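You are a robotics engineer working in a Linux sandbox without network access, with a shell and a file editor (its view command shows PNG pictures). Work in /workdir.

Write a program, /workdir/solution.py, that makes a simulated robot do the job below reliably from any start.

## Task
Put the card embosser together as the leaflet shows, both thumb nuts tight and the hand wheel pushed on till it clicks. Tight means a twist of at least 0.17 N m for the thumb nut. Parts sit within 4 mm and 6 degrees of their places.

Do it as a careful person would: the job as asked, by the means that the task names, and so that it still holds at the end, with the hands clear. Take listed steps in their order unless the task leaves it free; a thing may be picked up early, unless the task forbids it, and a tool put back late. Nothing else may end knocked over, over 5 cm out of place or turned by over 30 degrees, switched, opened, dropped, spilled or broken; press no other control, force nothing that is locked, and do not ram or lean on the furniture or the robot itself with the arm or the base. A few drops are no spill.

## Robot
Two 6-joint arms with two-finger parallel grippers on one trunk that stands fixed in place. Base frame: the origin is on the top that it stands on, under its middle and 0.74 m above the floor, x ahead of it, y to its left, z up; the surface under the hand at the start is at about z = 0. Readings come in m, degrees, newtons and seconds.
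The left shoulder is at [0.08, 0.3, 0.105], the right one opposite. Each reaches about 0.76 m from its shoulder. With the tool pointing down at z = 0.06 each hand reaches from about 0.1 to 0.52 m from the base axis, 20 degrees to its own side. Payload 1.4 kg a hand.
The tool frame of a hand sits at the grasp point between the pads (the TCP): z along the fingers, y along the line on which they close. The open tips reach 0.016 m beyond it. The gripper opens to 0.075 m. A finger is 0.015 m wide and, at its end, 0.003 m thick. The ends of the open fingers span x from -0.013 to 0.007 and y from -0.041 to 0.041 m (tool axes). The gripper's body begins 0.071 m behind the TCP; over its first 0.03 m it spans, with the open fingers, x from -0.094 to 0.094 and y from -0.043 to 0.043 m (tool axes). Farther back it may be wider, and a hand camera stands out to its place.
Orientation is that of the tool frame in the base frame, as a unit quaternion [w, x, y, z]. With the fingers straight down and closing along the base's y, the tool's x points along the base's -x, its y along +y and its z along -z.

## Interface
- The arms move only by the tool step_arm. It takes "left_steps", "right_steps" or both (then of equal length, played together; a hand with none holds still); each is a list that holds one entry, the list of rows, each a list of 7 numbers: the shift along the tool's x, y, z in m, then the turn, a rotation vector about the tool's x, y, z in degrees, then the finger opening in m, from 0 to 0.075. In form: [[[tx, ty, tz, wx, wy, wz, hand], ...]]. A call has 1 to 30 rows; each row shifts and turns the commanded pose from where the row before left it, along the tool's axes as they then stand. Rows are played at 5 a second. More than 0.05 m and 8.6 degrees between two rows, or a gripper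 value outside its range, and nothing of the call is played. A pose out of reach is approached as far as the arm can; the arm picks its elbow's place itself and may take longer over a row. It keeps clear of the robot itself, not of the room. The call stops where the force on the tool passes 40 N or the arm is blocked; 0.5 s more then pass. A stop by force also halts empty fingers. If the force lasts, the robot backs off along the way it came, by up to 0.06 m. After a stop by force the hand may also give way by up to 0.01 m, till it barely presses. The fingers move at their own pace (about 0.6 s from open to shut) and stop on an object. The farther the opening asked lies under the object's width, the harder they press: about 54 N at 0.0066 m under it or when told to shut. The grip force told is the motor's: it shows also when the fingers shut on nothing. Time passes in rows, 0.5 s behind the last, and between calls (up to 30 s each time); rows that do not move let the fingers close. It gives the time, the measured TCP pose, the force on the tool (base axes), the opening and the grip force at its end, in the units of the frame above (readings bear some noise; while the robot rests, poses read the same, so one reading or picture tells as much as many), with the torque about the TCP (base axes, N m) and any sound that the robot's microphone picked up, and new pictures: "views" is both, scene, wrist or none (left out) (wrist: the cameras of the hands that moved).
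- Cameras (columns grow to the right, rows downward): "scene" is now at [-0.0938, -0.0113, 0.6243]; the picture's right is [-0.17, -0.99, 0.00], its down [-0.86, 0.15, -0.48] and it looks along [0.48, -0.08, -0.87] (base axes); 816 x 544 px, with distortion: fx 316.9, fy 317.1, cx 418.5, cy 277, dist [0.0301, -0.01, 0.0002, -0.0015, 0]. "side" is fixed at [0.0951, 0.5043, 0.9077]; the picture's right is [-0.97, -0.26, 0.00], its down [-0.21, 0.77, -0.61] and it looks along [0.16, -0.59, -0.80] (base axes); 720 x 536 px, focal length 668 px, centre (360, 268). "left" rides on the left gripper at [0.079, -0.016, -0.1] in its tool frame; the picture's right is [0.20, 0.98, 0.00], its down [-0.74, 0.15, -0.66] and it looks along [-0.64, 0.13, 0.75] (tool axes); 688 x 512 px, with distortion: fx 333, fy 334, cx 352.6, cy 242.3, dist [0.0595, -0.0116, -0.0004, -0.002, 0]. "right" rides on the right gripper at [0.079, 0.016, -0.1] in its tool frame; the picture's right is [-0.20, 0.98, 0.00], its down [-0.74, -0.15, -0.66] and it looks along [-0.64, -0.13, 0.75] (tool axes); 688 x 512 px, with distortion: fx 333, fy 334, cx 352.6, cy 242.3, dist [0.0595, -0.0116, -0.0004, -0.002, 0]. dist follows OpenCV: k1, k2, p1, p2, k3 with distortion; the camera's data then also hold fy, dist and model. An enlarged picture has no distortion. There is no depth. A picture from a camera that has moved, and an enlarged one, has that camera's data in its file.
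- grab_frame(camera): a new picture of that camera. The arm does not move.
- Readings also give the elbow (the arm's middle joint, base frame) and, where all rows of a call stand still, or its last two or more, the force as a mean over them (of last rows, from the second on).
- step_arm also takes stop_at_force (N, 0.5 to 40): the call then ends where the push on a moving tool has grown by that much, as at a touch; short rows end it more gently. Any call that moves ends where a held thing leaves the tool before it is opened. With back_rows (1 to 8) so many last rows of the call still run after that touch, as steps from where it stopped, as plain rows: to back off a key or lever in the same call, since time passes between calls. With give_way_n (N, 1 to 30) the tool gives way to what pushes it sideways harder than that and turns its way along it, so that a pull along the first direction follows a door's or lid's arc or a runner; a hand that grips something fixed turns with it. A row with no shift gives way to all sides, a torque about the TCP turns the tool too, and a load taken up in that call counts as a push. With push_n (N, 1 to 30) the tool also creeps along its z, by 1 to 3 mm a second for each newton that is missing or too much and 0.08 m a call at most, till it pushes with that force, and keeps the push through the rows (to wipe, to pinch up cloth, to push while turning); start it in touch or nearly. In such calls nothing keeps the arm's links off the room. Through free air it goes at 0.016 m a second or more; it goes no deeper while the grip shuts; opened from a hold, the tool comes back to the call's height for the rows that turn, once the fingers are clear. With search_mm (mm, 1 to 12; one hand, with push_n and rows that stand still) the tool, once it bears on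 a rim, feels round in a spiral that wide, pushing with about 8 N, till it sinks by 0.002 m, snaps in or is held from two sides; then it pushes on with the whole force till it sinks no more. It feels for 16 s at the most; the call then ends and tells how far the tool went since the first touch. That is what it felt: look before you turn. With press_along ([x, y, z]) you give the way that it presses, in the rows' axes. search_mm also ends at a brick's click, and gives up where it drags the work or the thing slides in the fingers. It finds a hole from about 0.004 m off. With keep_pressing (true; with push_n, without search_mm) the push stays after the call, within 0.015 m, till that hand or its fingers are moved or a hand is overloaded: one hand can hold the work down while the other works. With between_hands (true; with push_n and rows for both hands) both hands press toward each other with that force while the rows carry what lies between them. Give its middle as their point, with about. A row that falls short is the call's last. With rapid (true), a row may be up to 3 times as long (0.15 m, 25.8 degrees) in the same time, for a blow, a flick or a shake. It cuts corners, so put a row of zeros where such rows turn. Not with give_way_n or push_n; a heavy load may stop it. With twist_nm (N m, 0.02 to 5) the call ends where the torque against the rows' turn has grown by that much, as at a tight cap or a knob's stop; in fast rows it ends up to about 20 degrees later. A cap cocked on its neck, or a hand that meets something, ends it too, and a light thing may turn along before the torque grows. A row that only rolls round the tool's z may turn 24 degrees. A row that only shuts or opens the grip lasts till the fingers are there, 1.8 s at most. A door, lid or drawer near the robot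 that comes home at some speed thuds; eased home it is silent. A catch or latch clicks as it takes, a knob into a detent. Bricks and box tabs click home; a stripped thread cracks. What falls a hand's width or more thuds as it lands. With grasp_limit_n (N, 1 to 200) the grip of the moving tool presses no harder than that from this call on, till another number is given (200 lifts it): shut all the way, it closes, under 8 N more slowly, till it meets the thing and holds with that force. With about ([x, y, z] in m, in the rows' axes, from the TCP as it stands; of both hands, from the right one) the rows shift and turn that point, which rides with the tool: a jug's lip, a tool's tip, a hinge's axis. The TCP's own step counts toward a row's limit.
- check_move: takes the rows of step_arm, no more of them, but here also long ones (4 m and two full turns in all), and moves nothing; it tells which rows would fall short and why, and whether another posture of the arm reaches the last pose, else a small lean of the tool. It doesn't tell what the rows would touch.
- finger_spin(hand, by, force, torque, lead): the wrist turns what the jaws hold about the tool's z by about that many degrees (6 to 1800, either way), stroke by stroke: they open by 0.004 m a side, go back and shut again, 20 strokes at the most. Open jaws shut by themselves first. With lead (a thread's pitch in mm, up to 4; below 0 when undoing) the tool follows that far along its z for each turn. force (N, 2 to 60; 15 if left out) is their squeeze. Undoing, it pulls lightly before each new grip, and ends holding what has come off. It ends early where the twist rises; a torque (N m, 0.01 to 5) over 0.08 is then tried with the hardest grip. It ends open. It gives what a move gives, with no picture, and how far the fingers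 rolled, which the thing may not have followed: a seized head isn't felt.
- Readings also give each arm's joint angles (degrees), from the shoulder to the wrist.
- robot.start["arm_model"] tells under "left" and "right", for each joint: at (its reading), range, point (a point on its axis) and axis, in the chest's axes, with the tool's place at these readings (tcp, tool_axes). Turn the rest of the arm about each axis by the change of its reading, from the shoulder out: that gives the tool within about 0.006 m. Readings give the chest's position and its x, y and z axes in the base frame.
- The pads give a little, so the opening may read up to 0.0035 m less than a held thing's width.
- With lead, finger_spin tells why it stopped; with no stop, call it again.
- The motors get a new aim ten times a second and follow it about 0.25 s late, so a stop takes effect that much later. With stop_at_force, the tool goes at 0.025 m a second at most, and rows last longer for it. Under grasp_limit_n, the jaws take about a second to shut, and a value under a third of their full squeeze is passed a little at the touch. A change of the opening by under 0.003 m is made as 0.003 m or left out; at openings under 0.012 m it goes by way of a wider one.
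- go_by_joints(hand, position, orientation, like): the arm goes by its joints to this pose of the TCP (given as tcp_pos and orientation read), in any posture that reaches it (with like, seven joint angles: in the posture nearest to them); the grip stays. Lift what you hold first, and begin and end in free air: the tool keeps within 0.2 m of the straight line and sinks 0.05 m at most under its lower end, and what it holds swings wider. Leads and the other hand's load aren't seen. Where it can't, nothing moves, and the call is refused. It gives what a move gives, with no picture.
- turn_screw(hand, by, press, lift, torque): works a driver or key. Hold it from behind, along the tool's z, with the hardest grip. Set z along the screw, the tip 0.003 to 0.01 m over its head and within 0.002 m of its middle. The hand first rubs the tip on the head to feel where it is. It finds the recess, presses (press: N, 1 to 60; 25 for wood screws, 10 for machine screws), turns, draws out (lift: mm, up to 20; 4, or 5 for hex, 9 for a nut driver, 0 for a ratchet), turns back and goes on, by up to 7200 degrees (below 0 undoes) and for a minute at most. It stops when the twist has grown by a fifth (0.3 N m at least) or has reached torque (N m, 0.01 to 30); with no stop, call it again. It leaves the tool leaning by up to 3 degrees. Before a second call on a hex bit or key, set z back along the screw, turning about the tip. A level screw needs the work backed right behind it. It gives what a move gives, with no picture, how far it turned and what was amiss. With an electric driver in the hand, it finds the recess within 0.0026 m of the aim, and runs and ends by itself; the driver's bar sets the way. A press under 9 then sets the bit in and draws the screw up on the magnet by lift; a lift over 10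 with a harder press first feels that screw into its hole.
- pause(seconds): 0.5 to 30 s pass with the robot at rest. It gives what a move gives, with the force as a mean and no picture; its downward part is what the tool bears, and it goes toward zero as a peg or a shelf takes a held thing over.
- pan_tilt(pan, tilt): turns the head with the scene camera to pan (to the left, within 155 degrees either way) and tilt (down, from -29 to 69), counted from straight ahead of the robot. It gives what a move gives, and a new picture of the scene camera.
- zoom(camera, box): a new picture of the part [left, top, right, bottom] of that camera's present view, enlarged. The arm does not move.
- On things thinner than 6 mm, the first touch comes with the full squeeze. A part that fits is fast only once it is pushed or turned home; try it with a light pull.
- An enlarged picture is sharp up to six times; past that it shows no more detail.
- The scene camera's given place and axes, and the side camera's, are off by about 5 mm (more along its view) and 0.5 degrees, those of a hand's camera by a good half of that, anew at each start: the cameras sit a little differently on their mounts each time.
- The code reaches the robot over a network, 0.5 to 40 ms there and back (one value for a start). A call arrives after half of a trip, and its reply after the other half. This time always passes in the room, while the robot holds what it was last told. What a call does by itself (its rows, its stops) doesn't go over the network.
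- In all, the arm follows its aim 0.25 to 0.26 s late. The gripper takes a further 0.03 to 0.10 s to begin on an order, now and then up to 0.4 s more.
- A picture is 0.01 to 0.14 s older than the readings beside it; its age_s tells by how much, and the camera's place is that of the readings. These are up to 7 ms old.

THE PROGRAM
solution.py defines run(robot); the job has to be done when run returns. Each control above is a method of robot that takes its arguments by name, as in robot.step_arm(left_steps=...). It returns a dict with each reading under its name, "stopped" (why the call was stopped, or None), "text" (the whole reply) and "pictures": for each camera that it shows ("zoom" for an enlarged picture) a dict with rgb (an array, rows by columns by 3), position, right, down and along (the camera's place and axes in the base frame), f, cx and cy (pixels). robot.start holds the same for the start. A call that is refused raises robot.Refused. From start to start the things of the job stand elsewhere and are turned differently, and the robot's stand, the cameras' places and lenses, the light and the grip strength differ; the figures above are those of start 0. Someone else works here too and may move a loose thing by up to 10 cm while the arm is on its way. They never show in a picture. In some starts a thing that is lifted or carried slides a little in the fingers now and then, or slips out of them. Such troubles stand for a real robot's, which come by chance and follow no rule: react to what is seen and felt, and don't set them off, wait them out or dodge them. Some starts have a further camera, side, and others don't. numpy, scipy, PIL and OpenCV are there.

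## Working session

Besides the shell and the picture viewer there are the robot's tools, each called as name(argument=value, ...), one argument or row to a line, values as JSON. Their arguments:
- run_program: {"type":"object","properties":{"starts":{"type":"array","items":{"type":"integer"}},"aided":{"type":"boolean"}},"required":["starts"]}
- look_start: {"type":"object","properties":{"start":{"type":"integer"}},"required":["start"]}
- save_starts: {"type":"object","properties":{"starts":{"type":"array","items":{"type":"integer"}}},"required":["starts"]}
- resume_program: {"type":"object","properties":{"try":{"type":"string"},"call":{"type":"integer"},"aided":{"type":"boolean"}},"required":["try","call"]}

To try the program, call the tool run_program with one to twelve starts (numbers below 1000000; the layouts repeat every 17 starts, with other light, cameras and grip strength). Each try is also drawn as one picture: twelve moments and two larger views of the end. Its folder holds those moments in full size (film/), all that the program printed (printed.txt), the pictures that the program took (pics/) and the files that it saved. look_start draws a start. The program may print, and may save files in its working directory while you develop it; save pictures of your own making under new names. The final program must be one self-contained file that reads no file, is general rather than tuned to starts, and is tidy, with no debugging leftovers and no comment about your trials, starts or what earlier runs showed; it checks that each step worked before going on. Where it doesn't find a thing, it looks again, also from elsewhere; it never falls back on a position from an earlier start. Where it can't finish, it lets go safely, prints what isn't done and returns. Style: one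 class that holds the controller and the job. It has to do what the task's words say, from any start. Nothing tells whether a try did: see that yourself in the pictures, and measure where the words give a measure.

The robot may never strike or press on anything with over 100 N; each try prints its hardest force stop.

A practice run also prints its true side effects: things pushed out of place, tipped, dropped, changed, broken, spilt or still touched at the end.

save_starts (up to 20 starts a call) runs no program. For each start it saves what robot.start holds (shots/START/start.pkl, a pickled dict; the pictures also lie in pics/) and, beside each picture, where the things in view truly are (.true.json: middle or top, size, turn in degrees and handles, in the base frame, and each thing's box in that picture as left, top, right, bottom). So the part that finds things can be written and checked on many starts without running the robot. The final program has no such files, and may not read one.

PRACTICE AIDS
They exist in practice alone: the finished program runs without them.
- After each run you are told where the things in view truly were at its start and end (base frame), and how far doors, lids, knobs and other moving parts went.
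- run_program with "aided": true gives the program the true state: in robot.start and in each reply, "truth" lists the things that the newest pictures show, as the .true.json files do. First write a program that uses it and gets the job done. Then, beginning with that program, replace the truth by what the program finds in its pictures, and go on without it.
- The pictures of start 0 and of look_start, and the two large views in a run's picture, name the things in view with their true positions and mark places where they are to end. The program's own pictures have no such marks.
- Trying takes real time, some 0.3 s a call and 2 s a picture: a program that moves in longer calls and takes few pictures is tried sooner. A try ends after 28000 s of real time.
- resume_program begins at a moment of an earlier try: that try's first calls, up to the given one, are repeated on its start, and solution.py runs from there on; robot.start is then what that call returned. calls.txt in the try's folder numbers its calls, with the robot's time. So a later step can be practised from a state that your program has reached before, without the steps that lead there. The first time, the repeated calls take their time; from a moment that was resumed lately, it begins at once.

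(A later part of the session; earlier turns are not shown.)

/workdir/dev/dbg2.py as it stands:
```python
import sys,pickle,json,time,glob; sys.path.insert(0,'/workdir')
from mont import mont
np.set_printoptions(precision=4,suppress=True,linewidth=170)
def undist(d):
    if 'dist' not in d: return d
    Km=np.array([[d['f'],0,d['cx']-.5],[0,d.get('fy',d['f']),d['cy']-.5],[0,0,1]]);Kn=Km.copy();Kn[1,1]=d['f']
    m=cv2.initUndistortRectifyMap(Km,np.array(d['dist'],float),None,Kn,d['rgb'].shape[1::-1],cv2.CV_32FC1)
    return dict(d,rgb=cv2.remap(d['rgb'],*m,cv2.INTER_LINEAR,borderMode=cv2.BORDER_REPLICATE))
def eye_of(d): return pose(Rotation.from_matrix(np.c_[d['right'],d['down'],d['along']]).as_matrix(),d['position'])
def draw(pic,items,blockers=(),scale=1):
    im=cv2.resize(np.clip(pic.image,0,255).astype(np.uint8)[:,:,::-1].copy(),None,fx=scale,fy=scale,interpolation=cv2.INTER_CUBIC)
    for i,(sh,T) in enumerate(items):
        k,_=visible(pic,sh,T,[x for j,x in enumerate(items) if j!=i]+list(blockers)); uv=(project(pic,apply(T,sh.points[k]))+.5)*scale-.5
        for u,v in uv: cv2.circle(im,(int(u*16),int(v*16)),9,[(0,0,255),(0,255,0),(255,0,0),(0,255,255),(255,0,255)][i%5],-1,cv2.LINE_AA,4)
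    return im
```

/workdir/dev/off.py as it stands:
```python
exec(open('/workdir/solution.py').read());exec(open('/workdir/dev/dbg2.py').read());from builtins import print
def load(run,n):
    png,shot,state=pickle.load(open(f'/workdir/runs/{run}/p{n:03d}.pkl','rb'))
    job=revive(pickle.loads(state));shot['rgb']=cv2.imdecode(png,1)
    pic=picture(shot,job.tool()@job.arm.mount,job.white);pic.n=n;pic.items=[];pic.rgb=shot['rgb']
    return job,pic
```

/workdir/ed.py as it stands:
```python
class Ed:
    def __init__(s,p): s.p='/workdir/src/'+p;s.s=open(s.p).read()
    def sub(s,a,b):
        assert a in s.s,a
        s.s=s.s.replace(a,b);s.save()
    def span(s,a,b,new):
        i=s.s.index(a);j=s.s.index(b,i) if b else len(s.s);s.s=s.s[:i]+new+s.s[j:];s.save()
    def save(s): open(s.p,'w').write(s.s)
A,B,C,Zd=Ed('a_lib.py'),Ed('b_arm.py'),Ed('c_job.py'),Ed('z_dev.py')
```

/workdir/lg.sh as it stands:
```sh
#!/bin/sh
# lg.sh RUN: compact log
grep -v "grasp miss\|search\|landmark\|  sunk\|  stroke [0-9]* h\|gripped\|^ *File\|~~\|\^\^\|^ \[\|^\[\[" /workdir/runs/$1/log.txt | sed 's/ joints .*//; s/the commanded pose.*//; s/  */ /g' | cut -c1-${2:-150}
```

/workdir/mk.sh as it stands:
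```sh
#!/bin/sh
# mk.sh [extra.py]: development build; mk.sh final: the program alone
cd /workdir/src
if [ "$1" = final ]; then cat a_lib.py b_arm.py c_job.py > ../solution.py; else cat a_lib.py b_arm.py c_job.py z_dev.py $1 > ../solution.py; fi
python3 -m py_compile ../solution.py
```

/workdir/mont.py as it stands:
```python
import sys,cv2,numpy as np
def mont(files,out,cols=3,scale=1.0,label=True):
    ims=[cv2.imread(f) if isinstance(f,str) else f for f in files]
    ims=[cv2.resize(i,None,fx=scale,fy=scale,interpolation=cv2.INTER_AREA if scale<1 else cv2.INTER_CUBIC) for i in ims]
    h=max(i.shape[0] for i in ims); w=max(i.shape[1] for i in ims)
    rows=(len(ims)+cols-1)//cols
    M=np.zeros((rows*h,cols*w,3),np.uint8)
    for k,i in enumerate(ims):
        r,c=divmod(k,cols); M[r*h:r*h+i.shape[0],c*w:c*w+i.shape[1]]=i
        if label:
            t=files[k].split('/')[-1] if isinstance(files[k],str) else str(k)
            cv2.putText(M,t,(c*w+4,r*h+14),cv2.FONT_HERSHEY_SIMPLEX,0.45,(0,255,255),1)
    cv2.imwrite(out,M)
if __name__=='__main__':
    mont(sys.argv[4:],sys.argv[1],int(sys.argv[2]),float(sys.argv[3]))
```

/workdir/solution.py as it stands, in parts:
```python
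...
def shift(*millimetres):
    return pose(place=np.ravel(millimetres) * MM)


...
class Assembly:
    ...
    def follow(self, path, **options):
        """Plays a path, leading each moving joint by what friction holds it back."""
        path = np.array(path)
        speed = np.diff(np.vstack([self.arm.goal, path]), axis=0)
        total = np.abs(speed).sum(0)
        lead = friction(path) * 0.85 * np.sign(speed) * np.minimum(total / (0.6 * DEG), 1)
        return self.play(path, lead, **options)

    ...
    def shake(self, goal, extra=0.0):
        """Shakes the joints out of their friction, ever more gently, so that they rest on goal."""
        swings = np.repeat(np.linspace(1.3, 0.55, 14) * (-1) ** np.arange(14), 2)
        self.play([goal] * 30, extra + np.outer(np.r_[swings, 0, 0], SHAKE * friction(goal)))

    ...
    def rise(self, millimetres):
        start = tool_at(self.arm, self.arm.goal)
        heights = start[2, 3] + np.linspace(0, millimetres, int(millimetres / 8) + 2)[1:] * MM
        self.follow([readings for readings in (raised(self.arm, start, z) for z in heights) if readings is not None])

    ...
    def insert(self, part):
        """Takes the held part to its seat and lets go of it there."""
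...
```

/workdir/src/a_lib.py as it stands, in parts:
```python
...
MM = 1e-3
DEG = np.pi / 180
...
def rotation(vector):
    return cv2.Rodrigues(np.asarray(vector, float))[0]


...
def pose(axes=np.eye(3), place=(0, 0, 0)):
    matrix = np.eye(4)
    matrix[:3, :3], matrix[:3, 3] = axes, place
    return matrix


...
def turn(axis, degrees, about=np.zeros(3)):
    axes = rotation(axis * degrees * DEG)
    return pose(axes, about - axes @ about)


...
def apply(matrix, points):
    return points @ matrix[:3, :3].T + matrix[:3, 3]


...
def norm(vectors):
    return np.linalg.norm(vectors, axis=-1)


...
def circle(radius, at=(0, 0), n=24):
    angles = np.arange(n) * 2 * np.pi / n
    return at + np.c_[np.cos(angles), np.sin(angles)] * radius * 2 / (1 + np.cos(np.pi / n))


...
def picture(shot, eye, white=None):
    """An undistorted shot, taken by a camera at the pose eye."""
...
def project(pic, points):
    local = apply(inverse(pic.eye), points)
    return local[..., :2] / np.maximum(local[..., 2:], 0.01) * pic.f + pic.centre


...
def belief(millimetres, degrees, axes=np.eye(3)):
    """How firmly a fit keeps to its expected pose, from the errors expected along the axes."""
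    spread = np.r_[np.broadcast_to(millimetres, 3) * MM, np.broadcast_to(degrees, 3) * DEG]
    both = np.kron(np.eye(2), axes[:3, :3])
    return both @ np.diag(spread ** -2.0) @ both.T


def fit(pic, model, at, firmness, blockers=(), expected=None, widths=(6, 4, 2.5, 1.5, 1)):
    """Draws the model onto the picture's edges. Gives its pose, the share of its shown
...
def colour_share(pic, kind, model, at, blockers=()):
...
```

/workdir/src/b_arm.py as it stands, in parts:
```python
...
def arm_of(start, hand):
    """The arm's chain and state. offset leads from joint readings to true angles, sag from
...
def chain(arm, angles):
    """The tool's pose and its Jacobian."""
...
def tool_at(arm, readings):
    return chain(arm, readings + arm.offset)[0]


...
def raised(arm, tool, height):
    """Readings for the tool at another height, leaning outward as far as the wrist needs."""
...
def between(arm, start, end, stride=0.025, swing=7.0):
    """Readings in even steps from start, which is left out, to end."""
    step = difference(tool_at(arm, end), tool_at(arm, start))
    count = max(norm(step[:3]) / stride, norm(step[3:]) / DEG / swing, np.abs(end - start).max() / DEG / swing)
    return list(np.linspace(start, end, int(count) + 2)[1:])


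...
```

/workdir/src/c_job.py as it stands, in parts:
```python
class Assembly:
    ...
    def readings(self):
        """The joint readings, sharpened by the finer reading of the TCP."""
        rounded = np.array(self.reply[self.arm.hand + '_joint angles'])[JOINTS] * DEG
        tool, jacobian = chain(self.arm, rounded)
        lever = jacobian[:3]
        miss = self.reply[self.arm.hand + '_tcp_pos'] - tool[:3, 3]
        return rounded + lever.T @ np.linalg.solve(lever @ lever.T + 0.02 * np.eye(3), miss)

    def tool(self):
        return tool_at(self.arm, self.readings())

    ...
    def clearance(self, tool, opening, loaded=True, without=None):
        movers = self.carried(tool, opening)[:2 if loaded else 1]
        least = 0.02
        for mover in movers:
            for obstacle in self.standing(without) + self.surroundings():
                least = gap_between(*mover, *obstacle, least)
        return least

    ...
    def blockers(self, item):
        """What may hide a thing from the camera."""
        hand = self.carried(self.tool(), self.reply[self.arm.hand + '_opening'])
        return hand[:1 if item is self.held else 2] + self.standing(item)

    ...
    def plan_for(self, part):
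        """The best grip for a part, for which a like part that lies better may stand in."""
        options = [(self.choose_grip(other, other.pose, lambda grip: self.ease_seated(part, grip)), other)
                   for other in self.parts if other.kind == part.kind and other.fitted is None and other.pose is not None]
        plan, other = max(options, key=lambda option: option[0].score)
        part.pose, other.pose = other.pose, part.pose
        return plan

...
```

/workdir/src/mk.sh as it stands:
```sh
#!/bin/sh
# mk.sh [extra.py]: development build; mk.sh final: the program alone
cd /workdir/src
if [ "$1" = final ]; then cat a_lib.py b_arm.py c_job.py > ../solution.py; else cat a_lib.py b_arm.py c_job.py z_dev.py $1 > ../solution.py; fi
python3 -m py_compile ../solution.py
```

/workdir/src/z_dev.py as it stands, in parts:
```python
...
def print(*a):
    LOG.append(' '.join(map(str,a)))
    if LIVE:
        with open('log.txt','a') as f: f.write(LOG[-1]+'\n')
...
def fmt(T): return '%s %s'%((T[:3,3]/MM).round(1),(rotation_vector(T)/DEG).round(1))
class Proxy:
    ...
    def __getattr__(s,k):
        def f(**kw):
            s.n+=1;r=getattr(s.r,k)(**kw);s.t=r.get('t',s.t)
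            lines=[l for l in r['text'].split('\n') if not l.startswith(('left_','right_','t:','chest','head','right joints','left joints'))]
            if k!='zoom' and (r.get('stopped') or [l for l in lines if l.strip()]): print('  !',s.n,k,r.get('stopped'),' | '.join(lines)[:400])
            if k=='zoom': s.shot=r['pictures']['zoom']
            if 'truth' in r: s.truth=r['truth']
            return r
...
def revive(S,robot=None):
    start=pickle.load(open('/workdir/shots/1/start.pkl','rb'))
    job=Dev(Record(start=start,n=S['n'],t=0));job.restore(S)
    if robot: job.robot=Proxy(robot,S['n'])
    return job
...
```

```bash
cd /workdir && ls runs/038_start1/o6[01]*; ./lg.sh 038_start3 | awk '/thumb nut/{f=1} f' | head -60; ./lg.sh 038_start14 | awk '/thumb nut/{f=1} f' | head -70;  ./lg.sh 038_start2; python3 mont.py v/a.jpg 2 1 runs/038_start1/o616.jpg runs/038_start1/o619.jpg
```

```text
runs/038_start1/o601.jpg
runs/038_start1/o603.jpg
runs/038_start1/o606.jpg
runs/038_start1/o608.jpg
runs/038_start1/o610.jpg
runs/038_start1/o616.jpg
runs/038_start1/o619.jpg
== call 313 t 739 real 435 thumb nut
 plan thumb nut ease 3.6 [-2. 0. 21.] [ 0. -10. 0.] [ 235.7 -409.6 5.4] [-0.3 -0.1 -0. ]
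 stud 327 0.93 1.00 [-0.8 0.2 -0. ] [0. 0. 0.]
 gauge -0.5330161930797264 [ 0.6 5.9 11. ] [-1.9 2.9 -0. ]
 line up 339 height 1.4 off [-2.2 0.4 0.05]
 line up 342 height 5.9 off [-0.11 -0.03 0.13]
 seen in 5.4
 down 6.9 [1.3, -0.1, 2.1]
 placed 350 ('0.87 1.00', '[ 0.3 -0.2 6. ] [ 0.4 1.2 -0.2]')
 stroke 60 10
 ! 451 step_arm stopped in row 10 (right hand): the torque grew by the amount asked; 
 stopped after 44 [0.02, -0.04, -0.15]
 ! 456 step_arm stopped in row 5 (right hand): the torque grew by the amount asked; 
 stopped after 12 [0.02, -0.01, -0.32]
 final 0.5315634100742789
== call 461 t 1200 real 640 thumb nut
 plan thumb nut ease 0.1 [-3. 0. 20.8] [ 0. -15. 0.] [ 284.3 -404.7 2.4] [ 0.3 -0.6 0.1]
 see 463 thumb nut NONE
== call 463 t 1207 real 645 thumb nut
 plan thumb nut ease 1.5 [-3. 0. 20.8] [ 0. -15. 0.] [ 282.2 -305.5 3.8] [ 0.4 -0.6 -0.2]
 stud 483 0.82 0.39 [-0.6 -0.1 -0. ] [-0. 0. 0.]
 gauge -1.18583956191293 [-10.8 4.6 10.3] [-3. 2.4 16.4]
 line up 495 height 0.3 off [-6.8 -3.95 0.2 ]
 line up 498 height 0.1 off [-3.06 -4.7 0.1 ]
 line up 501 height 1.4 off [-2.47 -4.25 0.15]
 line up 504 height 0.9 off [-2.76 -3.41 0.21]
 line up 507 height 1.5 off [-2.37 -4.51 0.15]
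 line up 510 height 0.7 off [-2.37 -4.46 0.13]
 line up 513 height 0.6 off [-2.21 -4.03 0.12]
 line up 516 height 1.1 off [-2.92 -3.77 0.11]
 line up 519 height 0.5 off [-3.38 -3.85 0.1 ]
 line up 522 height 1.8 off [-3.64 -3.72 0.16]
 shaken 1.2 in 0.9
 shaken 1.7 in 1.1
 seen in -0.9
 gauge -3.8153366039057293 [-0.9 -0.5 7.7] [-1.7 1.8 15.3]
 see 542 thumb nut NONE
 see 542 thumb nut NONE
 see 542 thumb nut NONE
Traceback (most recent call last):
RuntimeError: the thumb nut isn't to be seen in the fingers

== call 542 t 1367 real 750 end
== call 300 t 694 real 402 thumb nut
 plan thumb nut ease 3.6 [-2. 0. 21.] [ 0. -10. 0.] [ 200.4 -399.8 5.6] [-0.4 -0. -0.3]
 ! 301 step_arm stopped in row 18 (right hand): the arm was blocked; 
 ! 303 step_arm stopped in row 13 (right hand): the arm was blocked (forearm on something outside); 
 ! 304 step_arm stopped in row 12 (right hand): the arm was blocked (forearm on something outside); 
 see 305 thumb nut NONE
 ! 306 step_arm None the right forearm leant on something, up to 15 N | hardest press of base, trunk or arm so far: 49 N | stops so far: 4
== call 306 t 709 real 410 thumb nut
 ! 307 step_arm None the right forearm leant on something, up to 8 N | hardest press of base, trunk or arm so far: 49 N | stops so far: 4
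 ! 308 step_arm stopped in row 3 (right hand): the arm was blocked; 
 ! 310 step_arm None hardest press of base, trunk or arm so far: 49 N | stops so far: 5
 plan thumb nut ease 2.3 [ 1. 0. 21.2] [0. 5. 0.] [ 199.8 -402.6 4.2] [-0. 0. -0.6]
 ! 312 step_arm None hardest press of base, trunk or arm so far: 49 N | stops so far: 5
 ! 314 step_arm None hardest press of base, trunk or arm so far: 49 N | stops so far: 5
 ! 315 step_arm None hardest press of base, trunk or arm so far: 49 N | stops so far: 5
 ! 317 step_arm None hardest press of base, trunk or arm so far: 49 N | stops so far: 5
 ! 319 step_arm None hardest press of base, trunk or arm so far: 49 N | stops so far: 5
 ! 321 step_arm None hardest press of base, trunk or arm so far: 49 N | stops so far: 5
 ! 322 step_arm None hardest press of base, trunk or arm so far: 49 N | stops so far: 5
 ! 323 step_arm None hardest press of base, trunk or arm so far: 49 N | stops so far: 5
 ! 324 step_arm None hardest press of base, trunk or arm so far: 49 N | stops so far: 5
 ! 325 step_arm None hardest press of base, trunk or arm so far: 49 N | stops so far: 5
 stud 328 0.95 0.88 [-0. 0.1 -0. ] [-0. 0. -0.]
 ! 329 step_arm None hardest press of base, trunk or arm so far: 49 N | stops so far: 5
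 ! 330 step_arm None hardest press of base, trunk or arm so far: 49 N | stops so far: 5
 ! 331 step_arm None hardest press of base, trunk or arm so far: 49 N | stops so far: 5
 ! 332 step_arm None hardest press of base, trunk or arm so far: 49 N | stops so far: 5
 ! 333 step_arm None hardest press of base, trunk or arm so far: 49 N | stops so far: 5
 gauge -2.544615413621367 [7.6 3. 9. ] [ -2. 1.2 -74.9]
 ! 336 step_arm None hardest press of base, trunk or arm so far: 49 N | stops so far: 5
 ! 337 step_arm None hardest press of base, trunk or arm so far: 49 N | stops so far: 5
 ! 338 step_arm None hardest press of base, trunk or arm so far: 49 N | stops so far: 5
 line up 340 height 2.8 off [-0.57 -0.53 -0.13]
 ! 341 step_arm None hardest press of base, trunk or arm so far: 49 N | stops so far: 5
 line up 343 height 6.3 off [ 0.15 0.99 -0.15]
 ! 344 step_arm None hardest press of base, trunk or arm so far: 49 N | stops so far: 5
 line up 346 height 4.8 off [-0.12 0.44 -0.12]
 ! 347 step_arm None hardest press of base, trunk or arm so far: 49 N | stops so far: 5
 seen in 5.1
 ! 350 step_arm None hardest press of base, trunk or arm so far: 49 N | stops so far: 5
 down 6.6 [1.6, 0.3, 1.7]
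 ! 351 step_arm None hardest press of base, trunk or arm so far: 49 N | stops so far: 5
 ! 352 step_arm None hardest press of base, trunk or arm so far: 49 N | stops so far: 5
 ! 353 step_arm None hardest press of base, trunk or arm so far: 49 N | stops so far: 5
 placed 354 ('0.90 1.00', '[1. 0. 5.1] [-1.7 1.8 0.1]')
 stroke 60 10
 ! 355 step_arm None hardest press of base, trunk or arm so far: 49 N | stops so far: 5
 ! 357 step_arm None hardest press of base, trunk or arm so far: 49 N | stops so far: 5
 ! 358 step_arm None hardest press of base, trunk or arm so far: 49 N | stops so far: 5
 ! 360 step_arm None hardest press of base, trunk or arm so far: 49 N | stops so far: 5
 ! 361 step_arm None hardest press of base, trunk or arm so far: 49 N | stops so far: 5
 ! 362 step_arm None hardest press of base, trunk or arm so far: 49 N | stops so far: 5
 ! 363 step_arm None hardest press of base, trunk or arm so far: 49 N | stops so far: 5
 ! 364 step_arm None hardest press of base, trunk or arm so far: 49 N | stops so far: 5
 ! 365 step_arm None hardest press of base, trunk or arm so far: 49 N | stops so far: 5
 ! 366 step_arm None hardest press of base, trunk or arm so far: 49 N | stops so far: 5
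 ! 367 step_arm None hardest press of base, trunk or arm so far: 49 N | stops so far: 5
 ! 368 step_arm None hardest press of base, trunk or arm so far: 49 N | stops so far: 5
 ! 369 step_arm None hardest press of base, trunk or arm so far: 49 N | stops so far: 5
 ! 370 step_arm None hardest press of base, trunk or arm so far: 49 N | stops so far: 5
 ! 371 step_arm None hardest press of base, trunk or arm so far: 49 N | stops so far: 5
 ! 372 step_arm None hardest press of base, trunk or arm so far: 49 N | stops so far: 5
 ! 373 step_arm None hardest press of base, trunk or arm so far: 49 N | stops so far: 5
 ! 374 step_arm None hardest press of base, trunk or arm so far: 49 N | stops so far: 5
 ! 375 step_arm None hardest press of base, trunk or arm so far: 49 N | stops so far: 5
 ! 376 step_arm None hardest press of base, trunk or arm so far: 49 N | stops so far: 5
 ! 377 step_arm None hardest press of base, trunk or arm so far: 49 N | stops so far: 5
 ! 378 step_arm None hardest press of base, trunk or arm so far: 49 N | stops so far: 5
 ! 379 step_arm None hardest press of base, trunk or arm so far: 49 N | stops so far: 5
 ! 381 step_arm None hardest press of base, trunk or arm so far: 49 N | stops so far: 5
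offset [-0. 0.14 -0.29 -1.21 2.1 1.01] mount [0.1 0.2 5.8] [ 0. -0. -0.1] frame [339.3 -17.9 -0.1] [ 0. 0. -0.6]
== call 17 t 38 real 45 feed table
 plan feed table ease 4.0 [-0. -1.2 53.1] [ 7.9 -7.9 89.8] [ 193.2 -228.7 3.6] [-0.5 0.4 5.8]
Traceback (most recent call last):
RuntimeError: there is no clear way

== call 17 t 38 real 45 end
```

View /workdir/v/a.jpg

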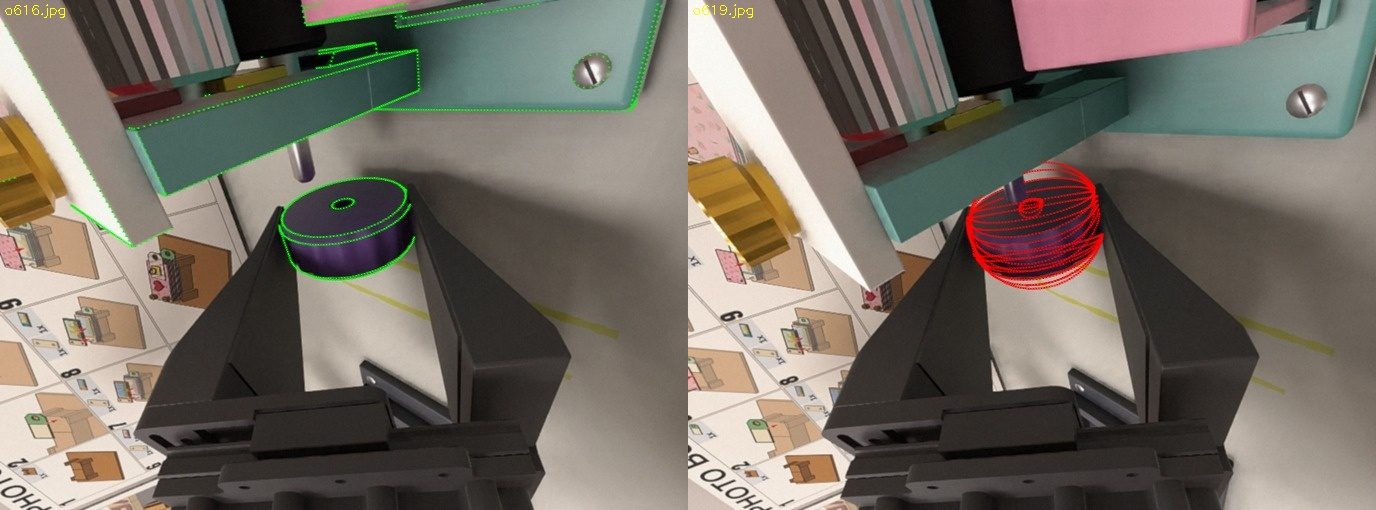

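```bash
cd /workdir && python3 - <<'E'
from ed import *
Zd.sub("if not l.startswith(('left_',","if not l.startswith(('hardest press','stops so far','left_',")
E
sed -i 's/grep -v "grasp miss/grep -v "None hardest\\|grasp miss/' lg.sh; ./lg.sh 038_start14 | awk '/stroke 60 10/{f=1} f' | head -50; head -7 runs/038_start2/log.txt;  head -7 runs/038_start3/log.txt; head -7 runs/038_start14/log.txt
```

```text
 stroke 60 10
 ! 455 step_arm stopped in row 14 (right hand): the torque grew by the amount asked; 
 stopped after 60 [0.04, 0.02, -0.29]
 ! 460 step_arm stopped in row 9 (right hand): the torque grew by the amount asked; 
 stopped after 32 [0.01, -0.03, -0.14]
 ! 466 step_arm stopped in row 3 (right hand): the torque grew by the amount asked; 
 stopped after 5 [-0.01, -0.02, -0.19]
 final 0.7414520993457296
== call 471 t 1217 real 645 thumb nut
 plan thumb nut ease 0.8 [-3. 0. 20.8] [ 0. -15. 0.] [ 250.8 -402.6 3. ] [-0.4 -0.1 -0.3]
 ! 472 step_arm stopped in row 21 (right hand): the arm was blocked; 
 see 473 thumb nut NONE
== call 473 t 1225 real 650 thumb nut
 ! 475 step_arm stopped in row 3 (right hand): the arm was blocked; 
 plan thumb nut ease -1.6 [-5.8 0. 19.6] [ 0. -30. 0.] [ 250.9 -404.7 0.4] [ 0.2 0. -1.8]
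 stage -2.2139265397394694 -0.9639265397394695 [ 1. 0. 21.2] [0. 5. 0.] [ 214.2 -228.2 2.3] [ 0. 0. -0.4]
== call 496 t 1305 real 730 thumb nut
 plan thumb nut ease -0.1 [-3. 0. 20.8] [ 0. -15. 0.] [ 217.2 -225.6 2.4] [ 0.8 -0.5 -0.3]
 stage 0.61225208093951 1.5705769729286254 [-0. 0. 21.2] [ 0. -0. 0.] [ 305.5 -276.4 3.1] [ 0. 0. -0.4]
== call 514 t 1373 real 789 thumb nut
 plan thumb nut ease -0.2 [-3. 0. 20.8] [ 0. -15. 0.] [ 303.7 -277.1 2. ] [-0.2 0.3 -0.6]
 stage 0.61225208093951 1.4691073033924595 [-0. 0. 21.2] [ 0. -0. 0.] [ 305.5 -276.4 3.1] [ 0. 0. -0.4]
== call 532 t 1440 real 847 thumb nut
 plan thumb nut ease -0.3 [-3. 0. 20.8] [ 0. -15. 0.] [ 306.4 -278.1 1.8] [ 0. -0.2 -0. ]
 stage 0.4984212585497153 1.3317545918830487 [-0. 0. 21.2] [ 0. -0. 0.] [ 305.5 -276.4 3.1] [ 0. 0. -0.4]
== call 551 t 1508 real 904 thumb nut
 plan thumb nut ease -0.1 [-3. 0. 20.8] [ 0. -15. 0.] [ 298.3 -278.9 1.8] [0. 1.3 0.3]
 stage 0.5437813954753827 0.9604480621420494 [-1. 0. 21.2] [ 0. -5. 0.] [ 305.5 -276.4 3.1] [ 0. 0. -0.4]
== call 570 t 1575 real 962 thumb nut
 plan thumb nut ease 2.0 [-3. 0. 20.8] [ 0. -15. 0.] [ 297.4 -282.5 4.4] [-1. 1.3 0.2]
== call 584 t 1605 real 980 thumb nut
 plan thumb nut ease 1.9 [-3. 0. 20.8] [ 0. -15. 0.] [ 297.5 -288.2 3.8] [-0.1 2.3 -1.5]
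Traceback (most recent call last):
RuntimeError: the thumb nut can't be fitted

== call 586 t 1607 real 983 end
   search 2 frame 1.8s match 0.91 colour 1.00 share 0.61 [320.   -9.7   3.8] [ 0.7  1.9 -0.1]
[[ 0.9 -0.3 -0.9 -0.1  0.5 -0.2]
 [ 1.3  0.5  0.4  0.1  0.3 -0.9]
 [-1.3 -0.1  0.9  0.7 -0.3 -0.1]
 [ 0.2  1.1 -0.  -0.2  0.   0.5]
 [-1.1 -1.2 -0.2 -0.1 -0.1  1.1]]
offset [-0.    0.14 -0.29 -1.21  2.1   1.01] mount [0.1 0.2 5.8] [ 0.  -0.  -0.1] frame [339.3 -17.9  -0.1] [ 0.   0.  -0.6]
   search 2 frame 2.5s match 0.88 colour 0.98 share 1.00 [375.3 -55.8   5.8] [ 3.3  0.6 -4.5]
[[ 0.9 -0.5  0.6 -0.1  0.  -0.1]
 [ 0.  -1.   0.3 -0.1  0.1 -0.2]
 [-0.5 -0.3 -0.7 -0.1  0.2 -0.2]
 [ 0.1  1.8 -0.8 -0.  -0.3  0.3]
 [-0.5  0.   0.7 -0.  -0.1  0.4]]
offset [ 0.    0.3   0.17  1.    2.31 -3.91] mount [ 1.2 -1.   1.6] [0.  0.  0.1] frame [379.  -72.7  -0. ] [ 0.   0.  -0.5]
   search 2 frame 1.6s match 0.92 colour 1.00 share 0.67 [323.9 -14.6   3.5] [ 1.3  2.  -1.6]
[[ 1.1 -0.5  0.6  0.  -0.  -0.2]
 [ 0.7 -1.   0.5  0.1  0.1 -0.1]
 [-1.   0.9 -0.2 -0.2  0.  -0. ]
 [-0.4  0.7 -0.3 -0.1 -0.1  0.4]
 [-0.4 -0.  -0.5 -0.  -0.1  0.2]]
offset [-0.    0.36 -0.37 -0.66  2.25 -1.56] mount [-0.5 -2.3  0.5] [0.1 0.  0.1] frame [337.  -20.8  -0.1] [ 0.   0.  -0.4]
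```

```bash
cd /workdir && ./mk.sh && grep -n "^30[0-9]\b\|^47[0-9]\b" runs/038_start14/calls.txt | cut -c1-200 | head -5; cat > dev/t45.py <<'E'
exec(open('/workdir/dev/off.py').read())
def joints_at(arm,angles):
    axes,place,out=np.eye(3),np.zeros(3),[]
    for axis,point,angle in zip(arm.axes,arm.points,angles-arm.zero):
        p=axes@point+place;axes=axes@rotation(axis*angle);place=p-axes@point;out.append(p)
    return np.array(out)
for n in (302,305,473):
    job,pic=load('038_start14',n);q=job.readings()
    print(n,(q/DEG).round(),'site',fmt(job.site));print((joints_at(job.arm,q)/MM).round()[2:].tolist(),fmt(chain(job.arm,q)[0]))
S=pickle.load(open('../shots/14/start.pkl','rb'));arm=arm_of(S,'right');print(arm.points/MM,arm.axes,fmt(arm.home))
ims=[]
for n,cam in ((14,'side'),(0,'side')):
    S=pickle.load(open(f'../shots/{n}/start.pkl','rb'));arm=arm_of(S,'right')
    d=undist(S['pictures'][cam]);pic=picture(d,eye_of(d));im=cv2.resize(d['rgb'][:,:,::-1],None,fx=3,fy=3,interpolation=cv2.INTER_CUBIC)
    for p in arm.points[2:]:
        uv=project(pic,p)*3;r=0.05*pic.f/norm(p-pic.eye[:3,3])*3
        cv2.circle(im,tuple(uv.astype(int)),4,(0,0,255),-1);cv2.circle(im,tuple(uv.astype(int)),int(r),(0,255,0),1)
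    u,v=(project(pic,arm.points[4])*3).astype(int);ims.append(im[max(v-300,0):max(v-300,0)+650,u-300:u+450])
cv2.imwrite('../v/a.jpg',np.hstack(ims))
E
cd dev; python3 t45.py
```

```text
300:300 694.2 s zoom
301:301 700.7 s step_arm
302:302 700.7 s zoom
303:303 703.9 s step_arm
304:304 706.8 s step_arm
302 [-26. -20. 112.  80.  83. -25.] site [337.  -20.8  -0.1] [ 0.   0.  -0.4]
[[-4.0, -268.0, 352.0], [216.0, -378.0, 406.0], [261.0, -400.0, 338.0], [232.0, -381.0, 298.0]] [ 213.4 -372.8  161.2] [  1.6 169.3   4.6]
305 [-27. -27. 135.  45.  81. -28.] site [337.  -20.8  -0.1] [ 0.   0.  -0.4]
[[-29.0, -254.0, 340.0], [195.0, -370.0, 323.0], [256.0, -401.0, 276.0], [242.0, -388.0, 227.0]] [ 265.5 -399.6   91.2] [ -3.3 151.5  -6.5]
473 [-24. -18. 123.  50.  81. -25.] site [337.  -20.8  -0.1] [ 0.   0.  -0.4]
[[5.0, -276.0, 357.0], [236.0, -377.0, 352.0], [298.0, -404.0, 301.0], [281.0, -390.0, 253.0]] [ 299.3 -396.5  116.1] [ -5.2 153.7  -3.2]
[[  60.1 -300.1   64.1]
 [  80.1 -299.9  105. ]
 [ 195.4 -298.7  342.5]
 [ 446.9 -296.1  361. ]
 [ 485.1 -295.7  286.3]
 [ 445.  -295.6  251.7]] [[ 0.      0.      1.    ]
 [-0.0103  0.9999  0.    ]
 [-0.0103  0.9999  0.    ]
 [-0.0103  0.9999  0.    ]
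 [-0.9998 -0.0103  0.0179]
 [-0.018   0.0133 -0.9997]] [ 398.6 -293.6  121.5] [  -0.6 -179.    -1.2]
```

View /workdir/v/a.jpg

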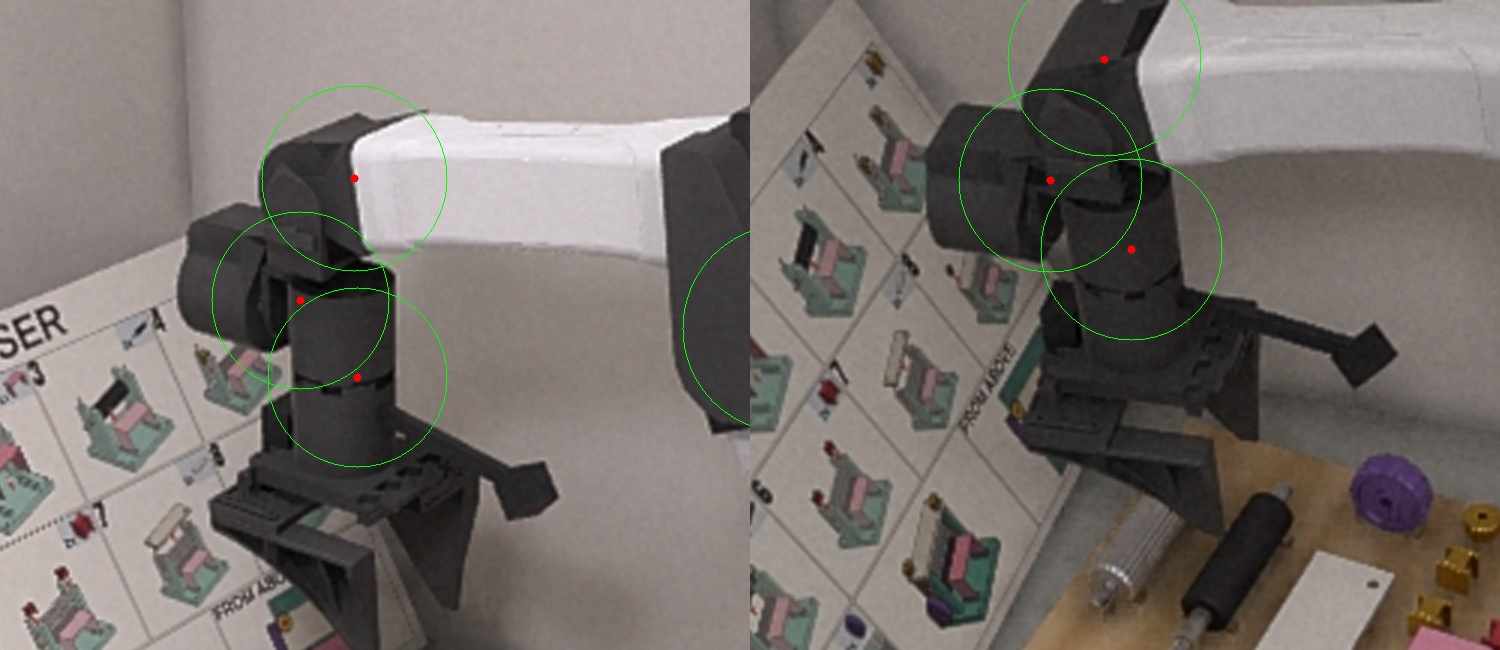

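```bash
cd /workdir && ls runs/038_start3/o4[789]* | tr '\n' ' '; grep -A4 "call 463" runs/038_start3/log.txt | head -0; grep "grasp miss\|  sunk\|gripped" runs/038_start3/log.txt | tail -13 | head -8;  python3 mont.py v/a.jpg 3 0.7 runs/038_start3/o48[1-3].jpg runs/038_start3/o49[0-5].jpg; cat > dev/t46.py <<'E'
exec(open('/workdir/dev/off.py').read())
job,pic=load('038_start1',619);w=job.held
at=job.tool()@w.grip;bl=job.blockers(w)
f=fit(pic,w.model,at,belief(3,3),bl);print(f.match,colour_share(pic,w.kind,w.model,f.pose,bl))
uv=project(pic,apply(f.pose,w.model.inside)).astype(int);print(np.percentile(pic.tone[uv[:,1],uv[:,0]],[10,50,90],axis=0))
job=revive(pickle.load(open('/workdir/runs/038_start2/s017.pkl','rb')));p=job.parts[0]
pl=job.plan_for(p);job.arm.opening=.066;tool=p.pose@pl.tool;t=raised(job.arm,tool,tool[2,3]+.05)
print(job.arm.goal/DEG,t/DEG)
for h in (.2,.26):
  a,b=[raised(job.arm,tool_at(job.arm,x),h) for x in (job.arm.goal,t)]
  print(a/DEG,b/DEG,[round(job.clearance(tool_at(job.arm,q),.066)/MM) for q in [job.arm.goal,a]+between(job.arm,a,b)+[t]])
E
cd dev; python3 t46.py
```

```text
runs/038_start3/o471.jpg runs/038_start3/o473.jpg runs/038_start3/o475.jpg runs/038_start3/o481.jpg runs/038_start3/o482.jpg runs/038_start3/o483.jpg runs/038_start3/o489.jpg runs/038_start3/o490.jpg runs/038_start3/o494.jpg runs/038_start3/o495.jpg runs/038_start3/o497.jpg runs/038_start3/o498.jpg   grasp miss [-7.35  3.72 -5.44] [-1.22 -0.29 -3.61]
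  grasp miss [-12.07   3.98   0.02] [-0.34  0.21 -2.79]
  grasp miss [-6.05  3.25 -0.2 ] [ 0.54  0.59 -2.82]
  gripped 0.023 52.2
  sunk 0.1 in 2.8
  sunk 0.7 in 3.2
  sunk 1.3 in 3.5
  sunk 0.1 in 1.4
0.8618618618618619 0.35
[[-0.0135  0.1458 -1.5965]
 [ 0.0275  0.2222 -1.2518]
 [ 0.3318  0.6335 -1.0896]]
[ -7.3141 -11.3395 104.5915  85.1035  87.6207  66.6868] [ 32.987  -26.7628 128.2133  75.8914  79.2477 -63.4924]
[ -8.7854 -17.6159 102.9654  84.2222  85.6087  65.4679] [ 35.5582 -38.338  113.5407  83.9825  81.7692 -61.454 ] [20, 20, 20, 20, 20, 20, 20, 20, 20, 20, 20, 12, 12, 10, 8, 6, 5, 3, 2, 0, -1, -1, 0, 5, 3, 2, 1, 19]
[-12.1475 -25.1452  96.8477  83.4743  81.0492  63.5039] [ 40.392  -44.2659 105.1733  83.3038  86.4219 -58.5811] [20, 20, 20, 20, 20, 20, 20, 20, 20, 20, 20, 20, 20, 20, 20, 20, 20, 20, 20, 19, 20, 17, 20, 16, 13, 12, 10, 19]
```

View /workdir/v/a.jpg

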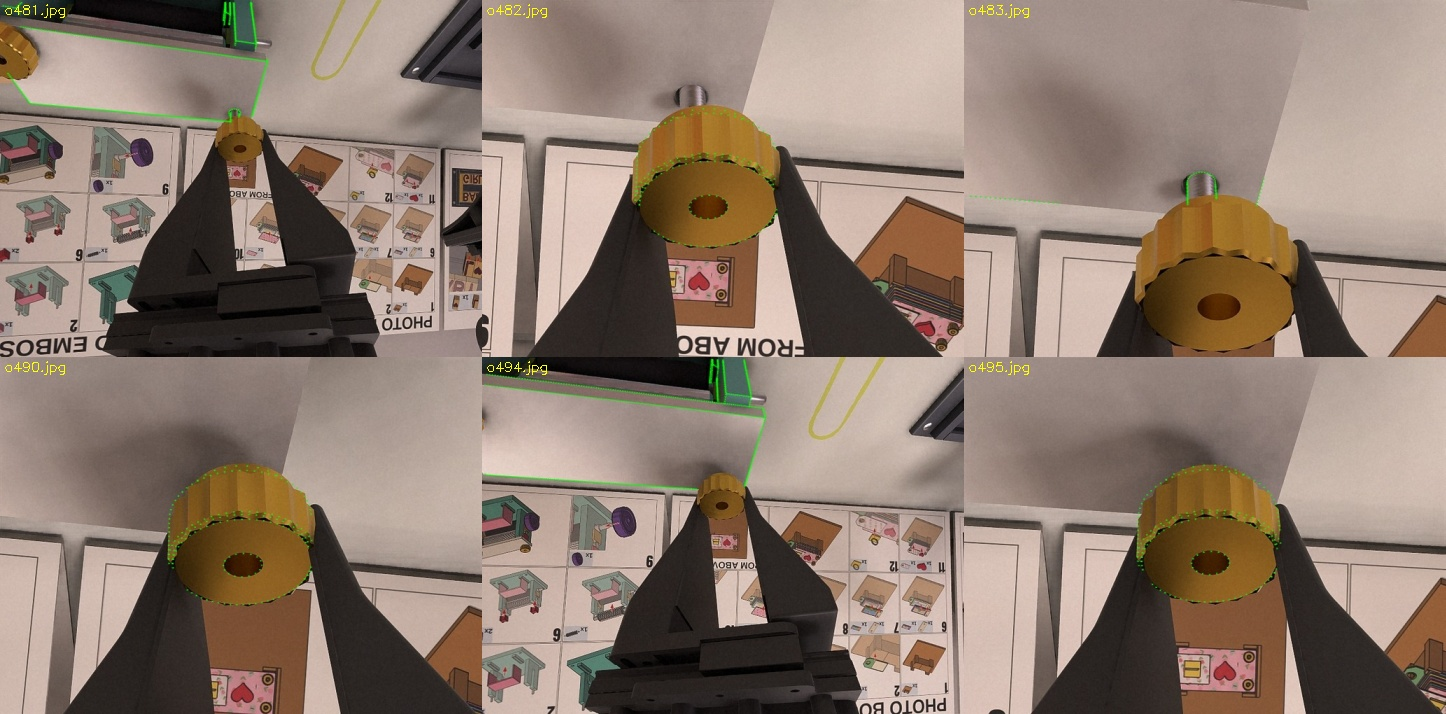

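```bash
cd /workdir && cat > dev/t42.py <<'E'
exec(open('/workdir/dev/off.py').read())
run=sys.argv[1];k=int(sys.argv[2])
for n in map(int,sys.argv[3:]):
    job,pic=load(run,n)
    print(n,'goal',(job.arm.goal/DEG).round(1),'res',((job.readings()-job.arm.goal)/DEG).round(1),'sag',(job.arm.sag/DEG).round(1),'prev',fmt(job.parts[k].pose),'tool',fmt(job.tool()@turn(Y,180)),job.reply['right_contact_force'])
E
cd dev; python3 t42.py 038_start3 9 468 471 473 475 481 489 494; cd ..; python3 mont.py v/a.jpg 3 0.7 runs/038_start3/o47[135].jpg
```

```text
468 goal [ -1.9 -16.1 128.8  50.3  86.8   2.4] res [-1.4  2.5 -2.2  0.9 -1.7 -3.8] sag [-0.2  0.2  0.2  0.1  0.2 -0.8] prev [ 282.2 -305.5    3.8] [ 0.4 -0.6 -0.2] tool [ 284.7 -309.2   75.6] [  1.5 -14.4   2.4] [0.1, 0.3, 0.6]
471 goal [ -1.9 -12.  137.3  37.9  87.3   2.6] res [-1.1  2.5 -2.4  0.5 -1.8 -3.9] sag [-0.2  0.2  0.2  0.1  0.2 -0.8] prev [ 284.4 -306.9    2.1] [ 0.1 -0.3 -0.5] tool [ 289.8 -309.6   27.3] [  1.1 -14.8   2.5] [0.6, -0.6, 1.1]
473 goal [ -1.2 -11.1 137.6  37.   88.1   3.6] res [-1.1  2.5 -2.2 -0.5 -1.3 -3.6] sag [-1.   1.5 -1.4 -0.2 -0.8 -1.5] prev [ 285.5 -306.1    1. ] [-0.4 -0.1 -1. ] tool [ 294.  -309.7   22.5] [  0.1 -15.3   1.7] [0.9, -0.6, 0.3]
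475 goal [ -1.2 -11.3 137.5  37.2  88.1   3.7] res [-0.5  1.  -0.7 -0.8 -0.3 -3. ] sag [-1.3  1.5 -1.5 -0.8 -1.  -1.5] prev [ 285.  -305.9    1.8] [-0.4 -0.1 -1.1] tool [ 288.2 -309.4   22.5] [ -0.8 -15.6   1.5] [-0.5, 0.7, 1.1]
481 goal [40.6 35.8 47.7 78.4 94.5 26.5] res [ 2.  -3.1  4.4 -0.4  0.1 -1.3] sag [ 0.  -0.7  1.5 -1.3 -0.8 -1.5] prev [ 285.2 -306.4    1.5] [-0.5  0.  -1.4] tool [378.2 -12.5 163.4] [  2.5 -17.1  20.3] [0.5, 1.1, 0.4]
489 goal [41.8 41.6 43.8 80.6 95.4 27.3] res [ 0.7 -1.4  2.   0.1  0.2 -1. ] sag [ 0.6 -1.4  1.5 -1.5 -0.5 -1.5] prev [ 285.2 -306.4    1.5] [-0.5  0.  -1.4] tool [389.9  -6.  136.4] [ -0.3 -14.2  19.2] [-5.4, -2.7, 5.2]
494 goal [40.6 35.6 52.7 74.1 94.4 26. ] res [ 0.2 -0.2  1.   0.7 -0.2 -0.9] sag [ 0.8 -1.5  1.5 -1.  -0.7 -1.5] prev [ 285.2 -306.4    1.5] [-0.5  0.  -1.4] tool [394.9 -14.9 137.9] [  2.  -15.9  18.6] [-1.3, -1.6, -0.9]
```

View /workdir/v/a.jpg

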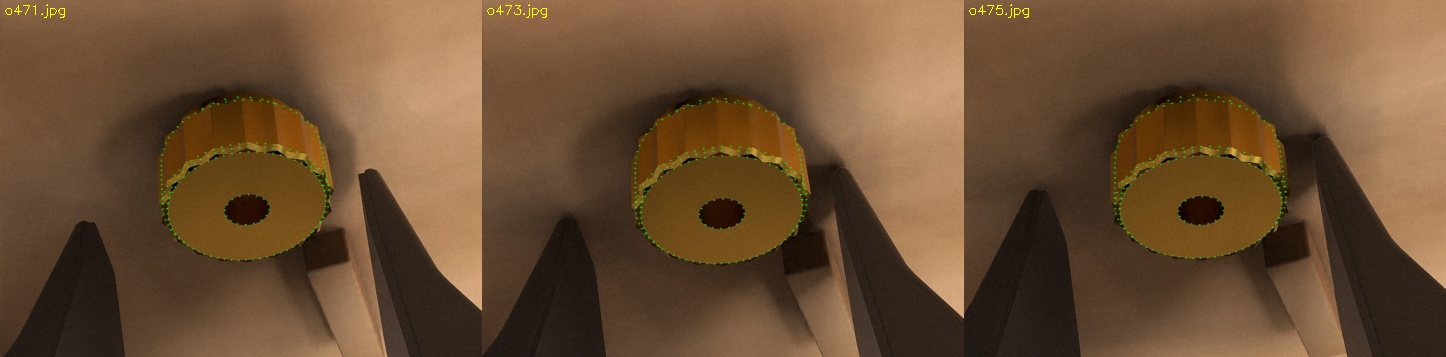

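```bash
cd /workdir && grep -l go_by_joints dev/*.py runs/*/solution.py | head; cat > dev/x5.py <<'E'
def anchor(job):
    arm=job.arm;aim=chain(arm,arm.goal)[0];x,y,z,w=Rotation.from_matrix(aim[:3,:3]).as_quat()
    t=job.robot.t
    job.reply=job.robot.go_by_joints(hand='right',position=aim[:3,3].tolist(),orientation=[w,x,y,z],like=np.insert(arm.goal/DEG,2,0).tolist())
    arm.aim=aim;print('anchored',(job.readings()-arm.goal)/DEG,job.robot.t-t)
def sags(job,name):
    for T,h in ((shift(260,-300,0)@turn(Y,175),0.10),(shift(380,-125,0)@turn(Y,170),0.2),(shift(400,0,0)@turn(Z,40)@turn(Y,160),0.2)):
        job.arm.sag[:]=0;job.follow(between(job.arm,job.arm.goal,raised(job.arm,T,h)));job.shake(job.arm.goal)
        print(name,(job.arm.goal/DEG).round(),(job.readings()-job.arm.goal)/DEG)
def main(job):
    print(fmt(job.arm.aim))
    job.rise(100)
    sags(job,'start');anchor(job);sags(job,'after')
    job.arm.aim=job.arm.aim@shift(3,0,0)@turn(Z,3);sags(job,'spoilt');anchor(job);sags(job,'after')
E
./mk.sh /workdir/dev/x5.py
```

```text
(no output)
```

run_program(
  starts=[3],
)

```text
start 3: the program ran to its end; ended at 112 s after 27 calls; force stops 0; side effects: none; picture: runs/039_start3/film.png
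truly, at the start (base frame, m): rubber roller middle [0.395, -0.267, 0.022], turned -170.0 degrees; fluted roller middle [0.459, -0.266, 0.022], turned -170.0 degrees; bearing block middle [0.275, -0.305, 0.016], turned -80.0 degrees; pressure block middle [0.228, -0.313, 0.015], turned -80.0 degrees; bearing block middle [0.282, -0.349, 0.016], turned -80.0 degrees; pressure block middle [0.236, -0.357, 0.015], turned -80.0 degrees; bridge plate middle [0.323, -0.244, 0.018], turned -80.0 degrees; feed table middle [0.229, -0.229, 0.03], turned -80.0 degrees; thumb nut middle [0.292, -0.394, 0.013], turned -80.0 degrees; thumb nut middle [0.243, -0.403, 0.013], turned -80.0 degrees; hand wheel middle [0.345, -0.37, 0.032], turned 10.0 degrees; parts board middle [0.348, -0.28, 0.007], turned -80.0 degrees; tie ribbon middle [0.364, 0.105, 0.001]; leaflet middle [0.634, -0.27, 0.133], turned -90.0 degrees; leaflet middle [0.634, 0.16, 0.133], turned -90.0 degrees; leaflet middle [0.634, 0.59, 0.133], turned -90.0 degrees
truly, at the end (base frame, m): rubber roller middle [0.395, -0.267, 0.022], turned -170.0 degrees; fluted roller middle [0.459, -0.266, 0.022], turned -170.0 degrees; bearing block middle [0.275, -0.305, 0.016], turned -80.0 degrees; pressure block middle [0.228, -0.313, 0.015], turned -80.0 degrees; bearing block middle [0.282, -0.349, 0.016], turned -80.0 degrees; pressure block middle [0.236, -0.357, 0.015], turned -80.0 degrees; bridge plate middle [0.323, -0.244, 0.018], turned -80.0 degrees; feed table middle [0.229, -0.229, 0.03], turned -80.0 degrees; thumb nut middle [0.292, -0.394, 0.013], turned -80.0 degrees; thumb nut middle [0.243, -0.403, 0.013], turned -80.0 degrees; hand wheel middle [0.345, -0.37, 0.032], turned 10.0 degrees; tie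 ribbon middle [0.364, 0.105, 0.001]; leaflet middle [0.634, 0.16, 0.133], turned -90.0 degrees; parts board middle [0.348, -0.28, 0.007], turned -80.0 degrees; leaflet middle [0.634, -0.27, 0.133], turned -90.0 degrees; leaflet middle [0.634, 0.59, 0.133], turned -90.0 degrees
== call 27 t 112 real 35 end unfitted ['feed table', 'rubber roller']
```

```bash
cd /workdir && cat runs/039*/log.txt
```

```text
[ 399.3 -293.8  121.2] [  -0.5 -179.1   -1.1]
start [ -0. -11. 119.  66.  90.  -0.] [-0.08  0.08  0.29 -0.16 -0.1   0.02]
start [28. 19. 65. 82. 94. 27.] [ 0.13  0.07  0.28  0.13  0.11 -0.02]
start [41. 37. 37. 82. 91.  1.] [ 0.04  0.39  0.63 -0.15 -0.01 -0.07]
anchored [ 0.05  0.37  0.7  -0.17 -0.01 -0.07] 0.8000000000000007
after [ -0. -11. 119.  66.  90.  -0.] [ 0.1  -0.02  0.19 -0.16  0.02  0.21]
after [28. 19. 65. 82. 94. 27.] [-0.07  0.41  0.18  0.07  0.01 -0.03]
after [41. 37. 37. 82. 91.  1.] [ 0.01  0.06 -0.09 -0.06  0.1   0.12]
spoilt [ -0. -11. 119.  66.  90.  -0.] [-0.33  3.5  -3.52 -0.19  0.64 -3.19]
spoilt [28. 19. 65. 82. 94. 27.] [ 0.02  2.09 -3.09  0.95  0.31 -2.83]
spoilt [41. 37. 37. 82. 91.  1.] [ 0.32  2.28 -2.88  1.55  0.2  -2.68]
anchored [ 0.25  1.81 -0.29  1.09  0.19 -1.17] 0.7000000000000028
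after [ -0. -11. 119.  66.  90.  -0.] [-0.    0.01  0.25  0.05  0.12  0.11]
after [28. 19. 65. 82. 94. 27.] [0.03 0.32 0.38 0.16 0.11 0.07]
after [41. 37. 37. 82. 91.  1.] [-0.19  0.08  0.94  0.08  0.01  0.02]
== call 27 t 112 real 35 end
```

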